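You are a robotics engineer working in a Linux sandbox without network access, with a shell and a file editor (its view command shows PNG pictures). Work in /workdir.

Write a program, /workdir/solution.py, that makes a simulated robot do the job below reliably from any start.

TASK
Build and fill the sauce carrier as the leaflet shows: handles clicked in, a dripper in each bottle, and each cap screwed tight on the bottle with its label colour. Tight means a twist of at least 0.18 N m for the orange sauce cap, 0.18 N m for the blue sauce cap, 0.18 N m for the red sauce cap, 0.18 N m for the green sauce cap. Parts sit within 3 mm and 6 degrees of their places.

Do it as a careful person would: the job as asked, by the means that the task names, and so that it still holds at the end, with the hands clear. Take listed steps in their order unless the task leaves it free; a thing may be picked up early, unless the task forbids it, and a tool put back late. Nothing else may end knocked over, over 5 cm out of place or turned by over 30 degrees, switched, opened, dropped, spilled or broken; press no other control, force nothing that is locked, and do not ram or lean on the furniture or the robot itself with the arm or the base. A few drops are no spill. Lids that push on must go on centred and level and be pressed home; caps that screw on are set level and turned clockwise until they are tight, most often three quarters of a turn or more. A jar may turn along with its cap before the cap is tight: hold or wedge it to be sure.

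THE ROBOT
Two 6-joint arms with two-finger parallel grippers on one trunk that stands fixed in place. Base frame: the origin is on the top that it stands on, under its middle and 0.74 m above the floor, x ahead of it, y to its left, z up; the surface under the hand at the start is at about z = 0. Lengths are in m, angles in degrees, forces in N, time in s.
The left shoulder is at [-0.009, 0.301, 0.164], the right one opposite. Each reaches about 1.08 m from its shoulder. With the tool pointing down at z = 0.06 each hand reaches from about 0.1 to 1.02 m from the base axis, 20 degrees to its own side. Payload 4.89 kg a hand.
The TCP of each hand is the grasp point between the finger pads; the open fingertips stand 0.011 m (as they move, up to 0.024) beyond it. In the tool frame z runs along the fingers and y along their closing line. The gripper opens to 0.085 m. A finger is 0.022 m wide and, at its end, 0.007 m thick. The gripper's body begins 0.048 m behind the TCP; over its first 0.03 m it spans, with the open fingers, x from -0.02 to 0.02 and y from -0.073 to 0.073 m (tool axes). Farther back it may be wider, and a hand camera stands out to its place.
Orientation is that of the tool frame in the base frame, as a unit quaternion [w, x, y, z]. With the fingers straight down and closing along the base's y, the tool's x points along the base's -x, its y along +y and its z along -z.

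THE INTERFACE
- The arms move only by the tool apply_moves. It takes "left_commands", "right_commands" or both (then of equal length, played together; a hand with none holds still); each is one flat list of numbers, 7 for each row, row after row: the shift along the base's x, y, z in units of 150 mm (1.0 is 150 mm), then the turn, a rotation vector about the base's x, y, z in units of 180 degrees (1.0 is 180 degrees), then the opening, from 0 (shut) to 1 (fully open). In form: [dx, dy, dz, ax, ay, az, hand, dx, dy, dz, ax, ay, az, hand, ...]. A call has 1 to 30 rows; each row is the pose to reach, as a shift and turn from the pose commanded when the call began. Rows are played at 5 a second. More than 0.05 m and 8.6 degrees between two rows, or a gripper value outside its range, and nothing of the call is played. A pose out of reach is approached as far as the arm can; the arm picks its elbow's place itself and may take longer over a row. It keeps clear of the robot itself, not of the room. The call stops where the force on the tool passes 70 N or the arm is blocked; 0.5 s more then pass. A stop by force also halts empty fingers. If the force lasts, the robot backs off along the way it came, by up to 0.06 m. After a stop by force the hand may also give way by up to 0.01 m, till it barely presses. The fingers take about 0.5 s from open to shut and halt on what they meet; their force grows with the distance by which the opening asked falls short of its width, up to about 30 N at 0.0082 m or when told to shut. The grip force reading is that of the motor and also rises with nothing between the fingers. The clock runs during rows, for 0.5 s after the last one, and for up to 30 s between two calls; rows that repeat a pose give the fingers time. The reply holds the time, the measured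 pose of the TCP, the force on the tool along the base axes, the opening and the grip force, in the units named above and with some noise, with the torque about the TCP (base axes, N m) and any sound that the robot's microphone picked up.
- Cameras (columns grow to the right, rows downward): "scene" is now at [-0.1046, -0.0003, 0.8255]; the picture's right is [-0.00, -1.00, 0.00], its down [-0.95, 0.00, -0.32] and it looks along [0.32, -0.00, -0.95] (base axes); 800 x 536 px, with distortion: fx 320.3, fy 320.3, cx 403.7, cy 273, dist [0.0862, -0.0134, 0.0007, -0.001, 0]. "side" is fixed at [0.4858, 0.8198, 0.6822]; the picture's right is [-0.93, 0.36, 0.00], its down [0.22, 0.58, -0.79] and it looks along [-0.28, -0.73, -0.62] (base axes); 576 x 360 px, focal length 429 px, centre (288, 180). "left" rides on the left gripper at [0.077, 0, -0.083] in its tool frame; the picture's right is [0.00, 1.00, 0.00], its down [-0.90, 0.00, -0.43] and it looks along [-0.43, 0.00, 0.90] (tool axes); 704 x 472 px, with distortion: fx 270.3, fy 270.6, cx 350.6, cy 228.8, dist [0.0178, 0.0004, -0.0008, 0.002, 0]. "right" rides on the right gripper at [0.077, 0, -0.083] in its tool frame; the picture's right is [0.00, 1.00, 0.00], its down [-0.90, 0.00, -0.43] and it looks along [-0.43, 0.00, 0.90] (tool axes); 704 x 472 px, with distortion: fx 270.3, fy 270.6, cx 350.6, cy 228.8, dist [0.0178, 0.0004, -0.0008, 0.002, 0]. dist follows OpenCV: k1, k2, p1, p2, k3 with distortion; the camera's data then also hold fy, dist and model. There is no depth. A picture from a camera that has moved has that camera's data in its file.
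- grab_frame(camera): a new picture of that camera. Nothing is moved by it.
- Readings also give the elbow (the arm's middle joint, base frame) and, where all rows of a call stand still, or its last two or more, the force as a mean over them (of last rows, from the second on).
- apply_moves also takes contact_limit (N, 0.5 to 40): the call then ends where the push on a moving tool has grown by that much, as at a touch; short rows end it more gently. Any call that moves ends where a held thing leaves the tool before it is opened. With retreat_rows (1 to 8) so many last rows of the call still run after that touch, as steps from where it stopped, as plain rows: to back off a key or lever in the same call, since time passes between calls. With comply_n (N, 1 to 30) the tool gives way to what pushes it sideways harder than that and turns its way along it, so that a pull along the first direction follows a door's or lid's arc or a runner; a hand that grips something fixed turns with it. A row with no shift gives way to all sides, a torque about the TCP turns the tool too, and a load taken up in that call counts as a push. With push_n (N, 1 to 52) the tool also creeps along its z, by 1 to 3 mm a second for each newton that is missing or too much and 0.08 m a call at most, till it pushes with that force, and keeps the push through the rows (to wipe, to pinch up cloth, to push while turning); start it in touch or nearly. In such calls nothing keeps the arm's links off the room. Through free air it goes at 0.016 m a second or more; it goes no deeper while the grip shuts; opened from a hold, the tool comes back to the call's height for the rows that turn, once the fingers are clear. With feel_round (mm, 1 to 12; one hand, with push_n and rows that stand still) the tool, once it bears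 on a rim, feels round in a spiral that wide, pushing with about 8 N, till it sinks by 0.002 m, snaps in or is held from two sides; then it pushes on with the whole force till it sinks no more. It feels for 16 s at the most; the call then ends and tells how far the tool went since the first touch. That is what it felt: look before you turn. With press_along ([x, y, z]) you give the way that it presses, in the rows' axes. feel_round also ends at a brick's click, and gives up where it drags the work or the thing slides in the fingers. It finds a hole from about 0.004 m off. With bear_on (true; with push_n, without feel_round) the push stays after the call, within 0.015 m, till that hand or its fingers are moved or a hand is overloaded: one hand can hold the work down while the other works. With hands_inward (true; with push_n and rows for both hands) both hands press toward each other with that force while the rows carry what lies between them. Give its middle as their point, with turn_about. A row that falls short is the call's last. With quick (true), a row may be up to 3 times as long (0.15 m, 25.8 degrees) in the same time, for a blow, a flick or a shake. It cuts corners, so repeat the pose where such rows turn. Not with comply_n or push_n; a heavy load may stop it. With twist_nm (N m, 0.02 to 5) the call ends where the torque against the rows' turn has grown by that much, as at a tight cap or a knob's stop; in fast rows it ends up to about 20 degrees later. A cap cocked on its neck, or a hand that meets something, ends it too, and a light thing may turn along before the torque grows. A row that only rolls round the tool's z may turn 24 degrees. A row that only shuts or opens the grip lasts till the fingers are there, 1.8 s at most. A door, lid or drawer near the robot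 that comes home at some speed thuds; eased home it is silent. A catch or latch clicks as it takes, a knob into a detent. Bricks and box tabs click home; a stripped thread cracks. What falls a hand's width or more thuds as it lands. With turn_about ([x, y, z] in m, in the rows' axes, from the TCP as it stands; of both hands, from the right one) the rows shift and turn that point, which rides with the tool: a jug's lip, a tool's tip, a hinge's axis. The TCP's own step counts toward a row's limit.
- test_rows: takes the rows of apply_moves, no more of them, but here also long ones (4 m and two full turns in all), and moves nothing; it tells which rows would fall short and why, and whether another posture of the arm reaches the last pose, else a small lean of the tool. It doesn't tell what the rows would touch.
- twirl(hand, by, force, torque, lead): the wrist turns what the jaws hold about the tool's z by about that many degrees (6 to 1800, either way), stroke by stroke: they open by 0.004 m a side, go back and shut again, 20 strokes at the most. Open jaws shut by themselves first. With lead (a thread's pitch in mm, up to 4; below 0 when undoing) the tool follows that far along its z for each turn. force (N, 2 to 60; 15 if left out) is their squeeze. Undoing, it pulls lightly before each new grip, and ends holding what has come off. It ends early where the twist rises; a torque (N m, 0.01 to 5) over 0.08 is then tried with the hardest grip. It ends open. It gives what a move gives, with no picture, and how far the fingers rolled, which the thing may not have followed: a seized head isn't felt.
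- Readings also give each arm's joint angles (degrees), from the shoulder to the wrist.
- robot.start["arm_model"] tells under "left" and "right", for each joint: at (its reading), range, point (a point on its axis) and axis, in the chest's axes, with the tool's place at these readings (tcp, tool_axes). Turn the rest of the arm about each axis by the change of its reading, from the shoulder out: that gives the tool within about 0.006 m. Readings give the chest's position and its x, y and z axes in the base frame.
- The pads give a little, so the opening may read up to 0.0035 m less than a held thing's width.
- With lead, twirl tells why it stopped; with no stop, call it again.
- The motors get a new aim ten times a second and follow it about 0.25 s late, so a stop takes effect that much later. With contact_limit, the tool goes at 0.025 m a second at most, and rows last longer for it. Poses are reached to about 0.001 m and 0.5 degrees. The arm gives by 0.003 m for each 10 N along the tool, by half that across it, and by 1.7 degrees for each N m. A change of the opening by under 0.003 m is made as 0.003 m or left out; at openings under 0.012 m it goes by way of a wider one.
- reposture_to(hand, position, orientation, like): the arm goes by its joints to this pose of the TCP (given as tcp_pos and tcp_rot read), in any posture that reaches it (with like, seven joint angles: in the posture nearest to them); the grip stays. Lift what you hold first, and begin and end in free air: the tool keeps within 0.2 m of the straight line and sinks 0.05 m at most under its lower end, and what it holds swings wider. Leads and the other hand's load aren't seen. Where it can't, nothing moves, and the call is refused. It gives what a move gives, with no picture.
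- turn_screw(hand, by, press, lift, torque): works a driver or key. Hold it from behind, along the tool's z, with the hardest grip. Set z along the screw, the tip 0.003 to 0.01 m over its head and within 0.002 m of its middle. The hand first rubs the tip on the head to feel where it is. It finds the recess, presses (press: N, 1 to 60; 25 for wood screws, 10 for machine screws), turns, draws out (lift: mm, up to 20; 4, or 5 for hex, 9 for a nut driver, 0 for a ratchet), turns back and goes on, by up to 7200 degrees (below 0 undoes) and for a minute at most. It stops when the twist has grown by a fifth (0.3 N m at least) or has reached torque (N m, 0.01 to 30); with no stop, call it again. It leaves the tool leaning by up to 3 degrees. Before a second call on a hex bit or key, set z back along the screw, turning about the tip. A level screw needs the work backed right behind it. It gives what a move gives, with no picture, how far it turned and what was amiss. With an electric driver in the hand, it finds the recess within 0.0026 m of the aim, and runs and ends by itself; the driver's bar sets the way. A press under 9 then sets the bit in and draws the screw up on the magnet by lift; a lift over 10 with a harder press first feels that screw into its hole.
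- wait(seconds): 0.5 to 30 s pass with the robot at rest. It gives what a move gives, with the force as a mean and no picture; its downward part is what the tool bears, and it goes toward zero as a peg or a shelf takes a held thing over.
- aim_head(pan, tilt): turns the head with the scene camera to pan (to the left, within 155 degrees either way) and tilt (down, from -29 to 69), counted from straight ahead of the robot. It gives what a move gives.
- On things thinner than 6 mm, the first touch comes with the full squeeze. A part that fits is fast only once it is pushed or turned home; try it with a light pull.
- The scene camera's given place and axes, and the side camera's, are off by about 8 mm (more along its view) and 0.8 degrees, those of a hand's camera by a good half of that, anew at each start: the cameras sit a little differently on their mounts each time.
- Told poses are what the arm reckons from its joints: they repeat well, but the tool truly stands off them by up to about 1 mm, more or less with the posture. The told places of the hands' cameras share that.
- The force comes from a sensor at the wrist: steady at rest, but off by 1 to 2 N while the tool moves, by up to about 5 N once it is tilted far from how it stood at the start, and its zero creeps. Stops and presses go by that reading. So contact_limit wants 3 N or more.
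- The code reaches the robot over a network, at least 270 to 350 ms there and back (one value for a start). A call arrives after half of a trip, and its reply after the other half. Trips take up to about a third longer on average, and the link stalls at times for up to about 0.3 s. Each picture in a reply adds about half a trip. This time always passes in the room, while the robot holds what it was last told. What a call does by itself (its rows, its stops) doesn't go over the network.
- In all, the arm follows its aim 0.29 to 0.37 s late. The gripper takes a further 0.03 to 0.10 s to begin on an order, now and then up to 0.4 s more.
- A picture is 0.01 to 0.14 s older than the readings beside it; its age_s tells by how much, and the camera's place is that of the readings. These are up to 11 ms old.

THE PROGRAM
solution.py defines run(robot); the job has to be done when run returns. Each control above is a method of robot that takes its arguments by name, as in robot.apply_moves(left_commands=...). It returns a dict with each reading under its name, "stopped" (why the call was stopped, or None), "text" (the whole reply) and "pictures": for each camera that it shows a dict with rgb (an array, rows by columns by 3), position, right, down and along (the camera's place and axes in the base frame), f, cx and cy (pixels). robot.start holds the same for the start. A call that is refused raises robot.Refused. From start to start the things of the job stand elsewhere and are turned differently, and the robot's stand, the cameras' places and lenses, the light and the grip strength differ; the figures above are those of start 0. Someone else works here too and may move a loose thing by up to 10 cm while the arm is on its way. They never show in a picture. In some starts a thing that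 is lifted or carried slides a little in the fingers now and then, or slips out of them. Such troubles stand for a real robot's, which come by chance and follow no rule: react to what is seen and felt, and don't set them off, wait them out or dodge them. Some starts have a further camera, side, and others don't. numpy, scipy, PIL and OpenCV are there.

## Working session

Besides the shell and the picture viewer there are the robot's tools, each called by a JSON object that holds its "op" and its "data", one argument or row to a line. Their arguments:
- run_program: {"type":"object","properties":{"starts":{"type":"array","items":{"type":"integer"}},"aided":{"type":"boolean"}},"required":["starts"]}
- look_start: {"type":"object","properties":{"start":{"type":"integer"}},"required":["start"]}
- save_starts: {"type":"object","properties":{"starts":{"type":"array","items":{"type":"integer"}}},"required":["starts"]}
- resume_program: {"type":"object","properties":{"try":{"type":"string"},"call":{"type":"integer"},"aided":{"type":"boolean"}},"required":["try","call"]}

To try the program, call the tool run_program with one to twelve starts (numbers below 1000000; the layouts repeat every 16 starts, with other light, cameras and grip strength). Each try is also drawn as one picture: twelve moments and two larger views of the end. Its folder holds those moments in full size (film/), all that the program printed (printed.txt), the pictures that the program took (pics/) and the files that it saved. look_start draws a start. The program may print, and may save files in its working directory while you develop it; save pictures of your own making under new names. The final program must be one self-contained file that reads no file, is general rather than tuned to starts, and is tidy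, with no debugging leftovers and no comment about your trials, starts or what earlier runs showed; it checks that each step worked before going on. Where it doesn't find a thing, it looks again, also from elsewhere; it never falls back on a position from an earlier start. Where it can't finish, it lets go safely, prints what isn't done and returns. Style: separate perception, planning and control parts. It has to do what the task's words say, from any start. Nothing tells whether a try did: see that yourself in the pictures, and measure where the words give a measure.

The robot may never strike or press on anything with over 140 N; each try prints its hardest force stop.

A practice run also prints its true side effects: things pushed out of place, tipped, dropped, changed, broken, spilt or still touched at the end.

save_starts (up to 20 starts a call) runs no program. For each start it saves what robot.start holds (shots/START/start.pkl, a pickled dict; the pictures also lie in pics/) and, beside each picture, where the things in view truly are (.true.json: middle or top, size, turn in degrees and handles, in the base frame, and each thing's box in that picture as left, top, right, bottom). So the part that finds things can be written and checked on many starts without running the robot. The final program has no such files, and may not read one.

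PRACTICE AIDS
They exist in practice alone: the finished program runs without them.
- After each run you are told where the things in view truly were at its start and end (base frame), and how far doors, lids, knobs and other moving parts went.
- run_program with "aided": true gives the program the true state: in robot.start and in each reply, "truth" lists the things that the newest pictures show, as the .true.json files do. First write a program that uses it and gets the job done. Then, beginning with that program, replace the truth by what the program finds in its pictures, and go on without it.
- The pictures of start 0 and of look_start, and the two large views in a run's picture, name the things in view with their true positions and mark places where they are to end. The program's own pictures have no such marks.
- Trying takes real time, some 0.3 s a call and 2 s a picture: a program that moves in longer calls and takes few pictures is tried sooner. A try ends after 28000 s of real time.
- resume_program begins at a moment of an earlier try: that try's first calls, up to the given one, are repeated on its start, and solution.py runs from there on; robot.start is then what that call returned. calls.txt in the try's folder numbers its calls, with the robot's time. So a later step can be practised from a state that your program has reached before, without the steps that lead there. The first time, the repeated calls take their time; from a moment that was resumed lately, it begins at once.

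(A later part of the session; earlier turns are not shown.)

```bash
cd /workdir && ls && wc -l src/*.py
```

```text
dev
pics
runs
shots
solution.py
src
start0
truth16.txt
    23 src/a_head.py
   255 src/b_geometry.py
   268 src/c_kit.py
   267 src/d_vision.py
   362 src/e_finding.py
   223 src/f_arm.py
   306 src/g_plans.py
   195 src/h_hand.py
   434 src/i_job.py
  2333 total
```

```bash
cd /workdir && cat src/f_arm.py src/g_plans.py
```

```text
# ======================================================================================
# Planning: the arms and the room that they need
# ======================================================================================

TOOL_DOWN = turn(Y * np.pi)
CRUISE = 0.42
BERTH = 0.02
TRAVEL_WEIGHTS = np.array([0.6, 1, 1, 0.33, 0.33, 0.2])

# A capsule is a row of seven numbers: two end points and a radius.
CAMERA_POLE = np.array([[0, 0, 0, 0, 0, 0.075, 0.058], [-0.1, 0, 0.11, 0.055, 0, 0.11, 0.033],
                        [-0.01, 0, 0.12, -0.17, 0, 0.85, 0.03]])
HAND_CAPSULES = np.array([[-0.03, 0, -0.1, 0.08, 0, -0.1, 0.036], [0, -0.05, -0.055, 0, 0.05, -0.055, 0.04],
                          [0, -0.04, -0.01, 0, 0.04, -0.01, 0.03]])


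class Linkage:
    """One arm, elbow up and wrist outward.

    A posture is the arm's heading, the reach and height of the wrist from the shoulder, and the
    tool's pitch, roll and spin from straight down. The methods take and give stacks of them.
    """

    UPPER_ARM, FOREARM, OFFSET, WRIST, TOOL = 0.425, 0.392, 0.134, 0.1, 0.242
    LOW = np.array([-168 * DEG, 0.06, -0.1, -100 * DEG, -72 * DEG, -172 * DEG])
    HIGH = np.array([168 * DEG, 0.92, 0.47, 100 * DEG, 72 * DEG, 172 * DEG])
    COLUMN, HOUSING, UPPER, ELBOW, LOWER = range(5)
    HOUSING_SWEEP = 0.225

    def __init__(self, shoulder):
        self.shoulder = np.asarray(shoulder, float)
        self.outward = np.sign(shoulder[1])

    def _angles(self, postures):
        """The upper arm's angle from upright, and the elbow's bend."""
        reach, height, pitch = postures.T[1:4]
        out, up = reach - self.WRIST * np.cos(pitch), height + self.WRIST * np.sin(pitch)
        excess = out ** 2 + up ** 2 - self.UPPER_ARM ** 2 - self.FOREARM ** 2
        bend = np.arccos(np.clip(excess / (2 * self.UPPER_ARM * self.FOREARM), -1, 1))
        lead = np.arctan2(self.FOREARM * np.sin(bend), self.UPPER_ARM + self.FOREARM * np.cos(bend))
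        return np.arctan2(out, up) - lead, bend

    def _wrists(self, postures):
        heading, reach, height = postures.T[:3, :, None]
        ahead = np.cos(heading) * X + np.sin(heading) * Y
        aside = self.outward * np.cross(ahead, Z)
        return self.shoulder + reach * ahead + self.OFFSET * aside + height * Z, ahead, aside

    def poses(self, postures):
        turned = Rotation.from_rotvec(postures[:, :1] * Z) * Rotation.from_euler("YXZ", postures[:, 3:])
        return shift(self._wrists(postures)[0]) @ turn(turned.as_rotvec()) @ TOOL_DOWN @ shift(self.TOOL * Z)

    def postures(self, poses):
        """The nearest posture for each tool pose; `allows` tells whether it is a real one."""
        x, y, z = (poses[:, :3, 3] - self.TOOL * poses[:, :3, 2] - self.shoulder).T
        reach = np.sqrt(np.maximum(x * x + y * y - self.OFFSET ** 2, 0))
        heading = wrapped(np.arctan2(y, x) + self.outward * np.arctan2(self.OFFSET, reach))
        local = turn(-heading[:, None] * Z) @ poses @ TOOL_DOWN
        return np.c_[heading, reach, z, np.arctan2(local[:, 0, 2], local[:, 2, 2]),
                     np.arcsin(np.clip(-local[:, 1, 2], -1, 1)), np.arctan2(local[:, 1, 0], local[:, 1, 1])]

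    def allows(self, postures):
        upper, bend = self._angles(postures)
        wrist_bend = upper + bend - postures[:, 3]
        return (np.all((postures >= self.LOW) & (postures <= self.HIGH), axis=1)
                & (np.abs(upper) < 90 * DEG) & (bend > 20 * DEG) & (bend < 160 * DEG)
                & (wrist_bend > -60 * DEG) & (wrist_bend < 265 * DEG))

    def capsules(self, postures):
        """Column, shoulder housing, upper arm, elbow, forearm and three wrist links, by posture."""
        wrist, ahead, aside = self._wrists(postures)
        upper, pitch = self._angles(postures)[0][:, None], postures[:, 3:4]
        shoulder, tool = self.shoulder + 0 * wrist, self.poses(postures)[:, :3, 2]
        elbow = shoulder + self.UPPER_ARM * (np.sin(upper) * ahead + np.cos(upper) * Z)
        knuckle = wrist - self.WRIST * (np.cos(pitch) * ahead - np.sin(pitch) * Z)
        links = [(shoulder - 0.16 * Z, shoulder + 0.02 * Z, 0.063),
                 (shoulder + 0.038 * aside, shoulder + 0.158 * aside, 0.06),
                 (shoulder + 0.138 * aside, elbow + 0.138 * aside, 0.05),
                 (elbow + 0.027 * aside, elbow + 0.147 * aside, 0.055),
                 (elbow + 0.007 * aside, knuckle - 0.127 * aside, 0.04),
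                 (knuckle - 0.147 * aside, knuckle, 0.041), (knuckle, wrist, 0.043),
                 (wrist - 0.02 * tool, wrist + 0.14 * tool, 0.041)]
        return np.stack([np.c_[start, end, np.full(len(end), radius)] for start, end, radius in links], axis=1)


def beads(capsules, count):
    """Spheres (x, y, z, radius) along capsules; the capsules' axis of the array becomes theirs."""
    first, last = capsules[..., [0, 1, 2, 6]], capsules[..., 3:]
    return np.concatenate(list(np.linspace(first, last, count)), axis=-2)


def capsule_gaps(spheres, capsules):
    """By posture, the least gap between any of its spheres and any of its capsules."""
    axes = capsules[..., None, :, 3:6] - capsules[..., None, :, :3]
    offsets = spheres[..., None, :3] - capsules[..., None, :, :3]
    along = np.clip(np.sum(offsets * axes, axis=-1) / np.sum(axes * axes, axis=-1), 0, 1)
    gaps = length(offsets - along[..., None] * axes) - spheres[..., 3:] - capsules[..., None, :, 6]
    return gaps.min(axis=(1, 2))


def shape_of(capsules):
    shape = Shape()
    for capsule in capsules:
        axis, radius = capsule[3:6] - capsule[:3], capsule[6] / MM
        frame = shift(capsule[:3]) @ turn(Rotation.align_vectors([axis], [Z])[0].as_rotvec())
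        shape.lathe([(-0.7 * radius, radius), (length(axis) / MM + 0.7 * radius, radius)], frame)
    return shape


@lru_cache(maxsize=None)
def hand_spheres(width):
    """Spheres that fill the fingers, the palm and the camera's housings, in the tool frame."""
    spheres = []
    for box in hand_shape(width).solids + CAMERA_HOUSINGS.solids:
        size = box.high - box.low
        counts = np.ceil(size / np.clip(1.4 * size.min(), 0.008, 0.021)).astype(int)
        middles = box.low + (grid(*map(np.arange, counts)) + 0.5) * size / counts
        spheres.append(np.c_[middles, np.full(len(middles), 0.35 * length(size / counts))])
    return np.vstack(spheres)


@dataclass
class Room:
    """What one arm has to keep clear of: things, capsules, and the planes round its work.

    Only the `strip` of the table (from y, to y) is known; elsewhere the hand stays high.
    """
    linkage: Linkage
    things: list
    capsules: np.ndarray
    strip: tuple = (0, 0)
    wall: float = 0.6
    ceiling = 0.68
    unknown_height = 0.27
    robot_berth = 0.031

    def gaps_to_things(self, spheres):
        gaps = np.full(spheres.shape[:-1], 2 * BERTH)
        for thing in self.things:
            shape = thing.kind.shape
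            extent = length(shape.bounds.high - shape.middle)
            near = length(spheres[..., :3] - thing.middle) - spheres[..., 3] < extent + gaps
            local = apply(inverse(thing.pose), spheres[near, :3])
            nearer = shape.bounds.distance(local) - spheres[near, 3] < gaps[near]
            near[near] = nearer
            if nearer.any():
                gaps[near] = np.minimum(gaps[near], shape.distance(local[nearer]) - spheres[near, 3])
        return gaps.min(axis=-1)

    def clearance(self, postures, width, load=np.zeros((0, 3))):
        """By posture, the least gap round the arm, the hand and the points of its load."""
        result = np.full(len(postures), -1.0)
        allowed = self.linkage.allows(postures)
        if not allowed.any():
            return result
        own, poses = self.linkage.capsules(postures[allowed]), self.linkage.poses(postures[allowed])
        held = np.r_[hand_spheres(round(width, 3)), np.c_[load, np.zeros(len(load))]]
        hand = np.dstack([apply(poses, held[:, :3]), np.tile(held[:, 3], (len(poses), 1))])
        front = np.hstack([hand, beads(own[:, Linkage.LOWER + 1:], 5)])
        moving = np.hstack([front, beads(own[:, Linkage.UPPER:Linkage.LOWER + 1], 9)])
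        x, y, z, radius = np.moveaxis(front, -1, 0)
        floor = np.where((self.strip[0] < y) & (y < self.strip[1]), 0, self.unknown_height)
        planes = np.min([z - floor, self.wall - x, self.ceiling - z] - radius, axis=(0, 2))
        robot = np.min([capsule_gaps(moving, self.capsules), capsule_gaps(front, own[:, :Linkage.ELBOW]),
                        capsule_gaps(hand, own[:, [Linkage.LOWER]]) + 0.01], axis=0)
        result[allowed] = np.min([planes, self.gaps_to_things(moving), 3 * (robot - self.robot_berth)], axis=0)
        return result

    def free_headings(self, posture):
        """The range that the arm can swing through before its shoulder housing nears a thing."""
        ends = []
        for limit in Linkage.LOW[0], Linkage.HIGH[0]:
            sweep = np.linspace(posture, np.r_[limit, posture[1:]], 240)
            gaps = self.gaps_to_things(beads(self.linkage.capsules(sweep)[:, [Linkage.HOUSING]], 4))
            ends.append(sweep[np.cumprod(gaps >= min(gaps[0], 0.6 * BERTH)).sum() - 1, 0])
        return ends

    def _waypoints(self, ends, count=200):
        """Postures to pass through: above both ends of a way, and scattered round them."""
        above = [np.r_[end[:2], height, end[3:5] * level, end[5]] for end in ends for level in (1, 0)
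                 for height in np.arange(CRUISE, min(end[2] + 0.01, CRUISE - 0.01), -0.035)]
        low, high = ends.min(axis=0) - 0.7, ends.max(axis=0) + 0.7
        low[1:5], high[1:5] = (0.22, 0.24, 0, 0), (0.65, CRUISE + 0.01, 0, 0)
        return np.r_[np.unique(np.round(above, 3), axis=0), np.random.default_rng(0).uniform(low, high, (count, 6))]

    def route(self, start, goal, width, load=np.zeros((0, 3))):
        """The postures to go through from start to goal, or None if no free way is found.

        The way keeps a full berth, but for its ends, which may be in tight places. A load is carried low.
        """
        ends = np.array([start, goal])
        end_gaps = self.clearance(ends, width, load)
        extra = self._waypoints(ends)
        low, high = self.free_headings(start) + np.array([-3, 3]) * DEG
        if not low < goal[0] < high:
            return None
        extra[:, 0] = np.clip(extra[:, 0], low, high)
        nodes = np.r_[ends, extra[self.clearance(extra, width, load) > min(BERTH, end_gaps.max())]]

        @lru_cache(maxsize=None)
        def is_free(a, b):
            way = np.linspace(nodes[a], nodes[b], int(lengths[a, b] / 0.014))
            from_ends = cdist(way * TRAVEL_WEIGHTS, ends * TRAVEL_WEIGHTS)
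            needed = np.minimum((end_gaps - 1.5 * MM + np.maximum(from_ends - 0.06, 0) / 6).min(axis=1), BERTH)
            return all(np.all(self.clearance(way[first::4], width, load) >= needed[first::4])
                       for first in (2, 0, 1, 3))

        lengths = cdist(nodes * TRAVEL_WEIGHTS, nodes * TRAVEL_WEIGHTS) + 0.1
        costs = lengths * np.exp(2 * bool(len(load)) * np.add.outer(nodes[:, 2], nodes[:, 2]))
        for _ in range(500):
            totals, previous = dijkstra(costs, indices=1, return_predecessors=True)
            if np.isinf(totals[0]):
                break
            path = [0]
            while path[-1] != 1:
                path.append(previous[path[-1]])
            blocked = next((leg for leg in zip(path, path[1:]) if not is_free(*sorted(leg))), None)
            if blocked is None:
                return nodes[path[1:]]
            costs[blocked] = costs[blocked[::-1]] = 0
        return None


# ======================================================================================
# Planning: the steps, and which hand does them how
# ======================================================================================

STAND_OFF = 0.07
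LIFT = 0.06
HOVER = 0.022
FINGER_PLAY = 0.014
CAP_GRIP = 0.006


@dataclass(frozen=True)
class Seat:
    """Where the leaflet puts a part in the base's frame (mm, degrees).

    The part slides in by `depth`. Once it is within `slack` of its place, it is past all edges.
    """
    kind: Kind
    place: tuple
    depth: float
    slack: float
    yaw: float = 0.0
    sauce: str = ""

    def __str__(self):
        return f"{self.sauce} {self.kind.name}".strip()

    def pose_on(self, base_pose):
        return base_pose @ standing(np.array(self.place) * MM, self.yaw * DEG)

    def takes(self, thing):
        return thing.kind is self.kind and thing.state == LOOSE and thing.sauce in ("", self.sauce)


CELLS = tuple(zip(SAUCES, (-85.5, -28.5, 28.5, 85.5)))
LEAFLET_STEPS = ([Seat(SLAT, (0, y, 12), 60, 12) for y in (-30.65, 30.65)],
                 [Seat(DIVIDER, (x, 0, 12), 55, 14, yaw=90) for x in (0, -57, 57)],
                 [Seat(BOTTLE, (x, 0, 12), 60, 14, sauce=sauce) for sauce, x in CELLS],
                 [Seat(DRIPPER, (x, 0, 145), 9, 3, sauce=sauce) for sauce, x in CELLS],
                 [Seat(CAP, (x, 0, 146), 21, 5, sauce=sauce) for sauce, x in CELLS],
                 [Seat(HANDLE, (x, 0, 53), 19, 8) for x in (-128.4, 128.4)])
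SEATS = [seat for step in LEAFLET_STEPS for seat in step]


@lru_cache(maxsize=None)
def grips_of(kind):
    """The pinch of each grip, and the tool's poses in the part's frame by grip and spin."""
    pinches, grips = [], []
    for pinch in kind.pinches:
        across = np.arctan2(-pinch.closing[0], pinch.closing[1])
        for lean in sorted({sign * lean for lean in pinch.leans for sign in (1, -1)}):
            grip = (standing(np.array(pinch.point) * MM, across) @ TOOL_DOWN @ turn(Y * lean * DEG)
                    @ shift(Z * (pinch.bite * MM - fingertip(pinch.width * MM))))
            pinches.append(pinch)
            grips.append(turn(np.outer(kind.spins, Z * DEG)) @ grip)
    return pinches, np.array(grips)


@dataclass
class Transfer:
    """One hand takes a part by `grip` and sets it down at `goal @ spin`."""
    side: str
    pinch: Pinch
    grip: np.ndarray
    goal: np.ndarray
    spin: np.ndarray
    cost: float


class Planner:
    """Chooses hands, grips, viewpoints and ways. `posture_of(side)` tells where an arm is now."""

    def __init__(self, scene, linkages, posture_of):
        self.scene, self.linkages, self.posture_of = scene, linkages, posture_of

    def room(self, side, other_parked=True):
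        """The room for one arm, with the other arm parked or where it is now."""
        other = OTHER[side]
        posture = (self.parking(other) if other_parked else self.posture_of(other))[None]
        hand = apply(self.linkages[other].poses(posture)[0], HAND_CAPSULES[:, :6].reshape(-1, 3))
        slim_pole = CAMERA_POLE - np.r_[np.zeros(6), Room.robot_berth / 2]
        capsules = np.r_[slim_pole, self.linkages[other].capsules(posture)[0],
                         np.c_[hand.reshape(-1, 6), HAND_CAPSULES[:, 6]]]
        room = Room(self.linkages[side], self.obstacles(), capsules)
        for leaflet in self.scene.all_of(LEAFLET):
            room.strip, room.wall = leaflet.middle[1] + np.array([-0.8, 0.8]), leaflet.corners[:, 0].max() + 0.03
        return room

    def obstacles(self, *without):
        return [thing for thing in self.scene.things if thing.state != HELD and thing not in without]

    def from_shoulders(self, points):
        return np.min([length(points[..., :2] - linkage.shoulder[:2]) for linkage in self.linkages.values()], axis=0)

    def in_order(self, seats, base):
        """The seats, with those last whose parts would stand in the way of a shoulder's housing."""
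        return sorted(seats, key=lambda seat: self.from_shoulders(seat.pose_on(base.pose)[:3, 3])
                      < Linkage.HOUSING_SWEEP + 0.035)

    def free_headings(self, side):
        return Room(self.linkages[side], self.obstacles(), CAMERA_POLE).free_headings(self.posture_of(side))

    def parking(self, side):
        """The posture in which an arm is least in the other's way."""
        heading = np.clip(self.linkages[side].outward * 150 * DEG, *self.free_headings(side))
        return np.array([heading, 0.36, CRUISE, 0, 0, 0])

    def station_costs(self, side, poses, lines):
        """The cost of working at each tool pose, and the postures there; infinite where it can't.

        Each of the `lines` is (things, opening, function): the function gives poses that the
        tool must be able to pass too.
        """
        linkage, (low, high) = self.linkages[side], self.free_headings(side)
        postures, gaps = linkage.postures(poses), np.full(len(poses), 0.012)
        room = self.room(side)
        for room.things, opening, passes in lines:
            for share in 0, 1, 0.3, 0.6:
                alive = gaps > MM
                if alive.any():
                    passed = linkage.postures(passes(poses[alive], share))
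                    same_turn = np.abs(passed - postures[alive]).max(axis=1) < 1
                    usable = same_turn & (low <= passed[:, 0]) & (passed[:, 0] <= high)
                    gaps[alive] = np.minimum(gaps[alive], room.clearance(passed, opening)) * usable
        tilts = np.arccos(np.clip(-poses[:, 2, 2], -1, 1))
        return np.where(gaps > MM, 1.5 * tilts + 30 * (0.012 - gaps), np.inf), postures

    def holds(self, side, kind, pose, rise, things, fitting):
        """The costs and postures, by grip and spin, of holding a part at this pose."""
        pinches, grips = grips_of(kind)
        costs, postures = np.full(grips.shape[:2], np.inf), np.zeros(grips.shape[:2] + (6,))
        for pinch in kind.pinches[not is_upright(pose):1 if fitting else None]:
            chosen = np.array([[other is pinch] for other in pinches]) & (np.abs((pose @ grips)[..., 2, 1]) < 0.1)
            if chosen.any():
                costs[chosen], postures[chosen] = self.station_costs(side, pose @ grips[chosen], [
                    (things + [Thing(kind, pose)], pinch.width * MM + FINGER_PLAY,
                     lambda poses, share: backed_off(poses, share * STAND_OFF)),
                    (things, pinch.width * MM, lambda poses, share: raised(poses, share * rise))])
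        return costs, postures

    def _best_transfer(self, kind, picks, places, goal):
        pinches, grips = grips_of(kind)
        options = []
        for side in picks.keys() & places.keys():
            (pick_costs, starts), (place_costs, ends) = picks[side], places[side]
            travel = (length((starts - self.posture_of(side)) * TRAVEL_WEIGHTS)[:, :, None]
                      + length((starts[:, :, None] - ends[:, None]) * TRAVEL_WEIGHTS))
            costs = pick_costs[:, :, None] + 1.2 * place_costs[:, None] + 0.12 * travel
            grip, first, last = np.unravel_index(np.argmin(costs), costs.shape)
            options.append(Transfer(side, pinches[grip], grips[grip, first], goal,
                                    grips[grip, last] @ inverse(grips[grip, first]), costs.min()))
        return min((option for option in options if option.cost < np.inf), key=lambda o: o.cost, default=None)

    def _able_hands(self, kind, pose, rise, things, fitting=False):
        holds = {side: self.holds(side, kind, pose, rise, things, fitting) for side in SIDES}
        return {side: hold for side, hold in holds.items() if hold[0].min() < np.inf}

    def transfer(self, thing, goal, rise):
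        """How to bring a part to its goal, or to a spot from where that can be done; else None."""
        kind, things = thing.kind, self.obstacles(thing)
        picks = self._able_hands(kind, thing.pose, LIFT, things)
        places = self._able_hands(kind, goal, rise, things, fitting=True) if picks else {}
        direct = self._best_transfer(kind, picks, places, goal)
        if direct or not places or not kind.is_round:
            return direct
        for steps in range(1, len(kind.rests) + 1):
            for spot in self.free_spots(thing, (thing.middle + goal[:3, 3]) / 2, kind.resting_poses[steps - 1]):
                first_leg = self._relay(kind, picks, places, things, spot, kind.resting_poses[:steps])
                if first_leg:
                    return first_leg
        return None

    def _relay(self, kind, picks, places, things, spot, rests):
        """The first move of a way on which the part is set down on the spot in these rests, last first."""
        for yaw in np.arange(1 if is_upright(rests[0]) else 8) * 45 * DEG:
            pose = standing(spot, yaw) @ rests[0]
            stops = self._able_hands(kind, pose, LIFT, things)
            if self._best_transfer(kind, stops, places, None):
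                first_leg = (self._relay(kind, picks, stops, things, spot, rests[1:]) if len(rests) > 1
                             else self._best_transfer(kind, picks, stops, pose))
                if first_leg:
                    return first_leg
        return None

    def free_spots(self, thing, near, rest):
        """Spots on the bare table or a tray with room for a part in this rest, the nearest first."""
        sides = [linkage.shoulder[1] for linkage in self.linkages.values()]
        spots = grid(np.arange(0.05, 0.46, 0.05), np.arange(min(sides), max(sides), 0.05), [0])
        spots[:, 2] = self.scene.floor_at(spots)
        girth = length(apply(rest, thing.kind.shape.corners)[:, :2]).max() + 0.012
        probes = spots[:, None] + np.vstack([circle(24) * girth * share for share in np.linspace(0, 1, 8)]) + 5 * MM * Z
        free = capsule_gaps(np.c_[spots, spots[:, 2] + girth][:, None], CAMERA_POLE) > BERTH
        if thing.kind is BOTTLE:
            free &= self.from_shoulders(spots) > Linkage.HOUSING_SWEEP + 0.035
        for middle, radius in self.scene.haunts(*self.scene.missing(*PARTS)):
            free &= length(spots - middle) > radius
        for other in self.obstacles(thing):
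            free &= other.distance(probes).min(axis=1) > 4 * MM
        spots = spots[free]
        return spots[np.argsort(length(spots - near))[:30]]

    def turning(self, top):
        """The hand and the range of postures for turning a cap with its top at this point, or None."""
        options = []
        for side, linkage in self.linkages.items():
            postures = np.repeat(linkage.postures((shift(top + CAP_GRIP * Z) @ TOOL_DOWN)[None]), 35, axis=0)
            postures[:, 5] = np.linspace(165, -165, 35) * DEG
            costs, _ = self.station_costs(side, linkage.poses(postures), [
                (self.obstacles(), CAP_WIDTH + FINGER_PLAY, lambda poses, share: backed_off(poses, share * STAND_OFF))])
            for able, run in itertools.groupby(zip(costs < np.inf, postures), key=lambda pair: pair[0]):
                run = np.array([posture for _, posture in run])
                if able and len(run) > 9:
                    travel = length((run[0] - self.posture_of(side)) * TRAVEL_WEIGHTS)
                    options.append((travel - 0.1 * len(run), side, run))
        return min(options, key=lambda option: option[0])[1:] if options else None

    def pressing(self, part):
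        """The hand and tool pose for pressing on a part's top with shut fingers, or None."""
        top = part.pose @ shift(part.kind.shape.bounds.high * Z)
        poses = np.array([top @ turn(Z * spin) @ TOOL_DOWN @ turn(Y * lean) @ shift(-fingertip(0) * Z)
                          for spin, lean in grid((0, 90, 180, 270), (0, 12, -12)) * DEG])
        lines = [(self.obstacles(part), 0, lambda poses, share: backed_off(poses, share * STAND_OFF))]
        options = [(cost + 0.12 * length((posture - self.posture_of(side)) * TRAVEL_WEIGHTS), side, pose)
                   for side in SIDES for cost, posture, pose in zip(*self.station_costs(side, poses, lines), poses)]
        cost, side, pose = min(options, key=lambda option: option[0])
        return (side, pose) if cost < np.inf else None

    def can_finish_on(self, base_pose):
        """Whether the caps and handles, which need the most room, can be fitted with the base about here."""
        return all(self._with_filled_base(shift(error) @ base_pose).can_finish() for error in circle(3) * 5 * MM)

    def _with_filled_base(self, base_pose):
        """A planner for the time when the bottles stand in the base, and both arms face it."""
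        scene = Scene()
        scene.things = [thing for thing in self.scene.sure_of(LEAFLET, HANDLE, *TRAYS) if thing.state == LOOSE]
        scene.things += [Thing(BASE, base_pose)]
        scene.things += [Thing(seat.kind, seat.pose_on(base_pose)) for seat in SEATS if seat.kind in (BOTTLE, CAP)]
        return Planner(scene, self.linkages, lambda side: self.linkages[side].postures((base_pose @ TOOL_DOWN)[None])[0])

    def can_finish(self):
        seats, base = LEAFLET_STEPS[-1], self.scene.all_of(BASE)[0]
        return (all(self.turning(cap.top) for cap in self.scene.all_of(CAP))
                and all(self.transfer(handle, seat.pose_on(base.pose), seat.depth * MM + HOVER)
                        for handle in self.scene.all_of(HANDLE) for seat in seats))

    def base_shift(self, base):
        """The smallest slide of the base that brings all its seats within reach, or None."""
        things = [thing for thing in self.obstacles(base) if thing.state == LOOSE]
        offsets = np.vstack([0 * Z] + [circle(12) * radius * MM for radius in (15, 30, 46, 70, 95)])
        steps = np.array([np.r_[offset, angle * DEG * Z] for offset in offsets for angle in range(-56, 57, 14)])
        picks = self._able_hands(BASE, base.pose, 0, self.obstacles(base))
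        sizes = (length(steps[:, :3]) / 0.05) ** 4 + (steps[:, 5] / (30 * DEG)) ** 4
        for step in steps[np.argsort(sizes)] if picks else ():
            way = np.array([nudged(base.pose, step * share) for share in (1, 0.7, 0.4)])
            swept = apply(way, BASE.shape.points[::5])
            if all(thing.distance(swept).min() > 6 * MM for thing in things) and self.can_finish_on(way[0]):
                slide = self._best_transfer(BASE, picks, self._able_hands(BASE, way[0], 0, things), way[0])
                if slide and slide.spin[0, 0] > 0:
                    return slide
        return None

    def viewpoints(self, target, nearest, earlier_eyes):
        """The (side, posture) pairs for a look at the target, the best first."""
        poses = np.array([standing(target, yaw) @ turn(Y * tilt) @ backed_off(TOOL_DOWN, distance) for
                          yaw, tilt, distance in grid(np.arange(12) * 30 * DEG, np.arange(-2, 3) * 18 * DEG,
                                                      nearest + np.array([0, 0.08, 0.15]))])
        poses = poses[poses[:, 2, 3] > 0.92 * nearest]
        eyes = (poses @ NOMINAL_MOUNT)[:, :3, 3]
        spots = target + np.r_[0.02 * circle(3), 0.09 * circle(5)]
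        rays = np.linspace(eyes[:, None], spots, 12)[2:-1].transpose(1, 2, 0, 3)
        rays = np.concatenate([rays, 0 * rays[..., :1]], axis=-1)
        novelty = sum(np.exp(-(length(eyes - eye) / 0.09) ** 2) for eye in earlier_eyes)
        options = []
        for side in SIDES:
            room = self.room(side)
            costs, postures = self.station_costs(side, poses, [(room.things, FULLY_OPEN, lambda poses, _: poses)])
            own = self.linkages[side].capsules(postures)[:, :Linkage.ELBOW]
            hidden = np.mean([np.min([capsule_gaps(ray, own), capsule_gaps(ray, room.capsules),
                                      room.gaps_to_things(ray)], axis=0) < 0.005
                              for ray in rays.swapaxes(0, 1)], axis=0)
            costs = (0.3 * costs + 2 * hidden + novelty + 3 * length(eyes - target)
                     + 0.4 * length((postures - self.posture_of(side)) * TRAVEL_WEIGHTS))
            options += [(cost, side, posture) for cost, posture in zip(costs, postures) if cost < np.inf]
        return [option[1:] for option in sorted(options, key=lambda option: option[0])]

    def next_target(self, kinds, looks):
        """The spot where missing things most likely are, given the (view, target) looks so far."""
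        spots = grid(np.arange(-0.15, 0.5, 0.04), np.arange(-0.6, 1.1, 0.04), [0.02])
        known = self.scene.all_of(*FIXTURES)
        anchors = [thing.middle for thing in known] or [np.array([0.3, 0.2, 0])]
        odds = np.exp(-cdist(spots, anchors).min(axis=1) / 0.3)
        sweep = 0.25
        if set(kinds) & set(FIXTURES):
            sweep = 0.14
            odds *= np.exp(-((spots[:, 0] - 0.38) / 0.2) ** 2)
            for thing in self.scene.sure_of(*FIXTURES):
                odds *= np.clip(thing.distance(spots) / 0.12, 0.02, 1)
        for middle, radius in self.scene.haunts(*kinds):
            odds += 20 * np.exp(-(length(spots - middle) / (radius + 0.05)) ** 2)
        for view, target in looks:
            apart = length(spots - target)
            odds *= 1 - 0.9 * view.shows(spots) * np.exp(-(apart / sweep) ** 4)
            odds *= 1 - 0.6 * np.exp(-(apart / 0.08) ** 2)
        return spots[np.argmax(odds)]
```

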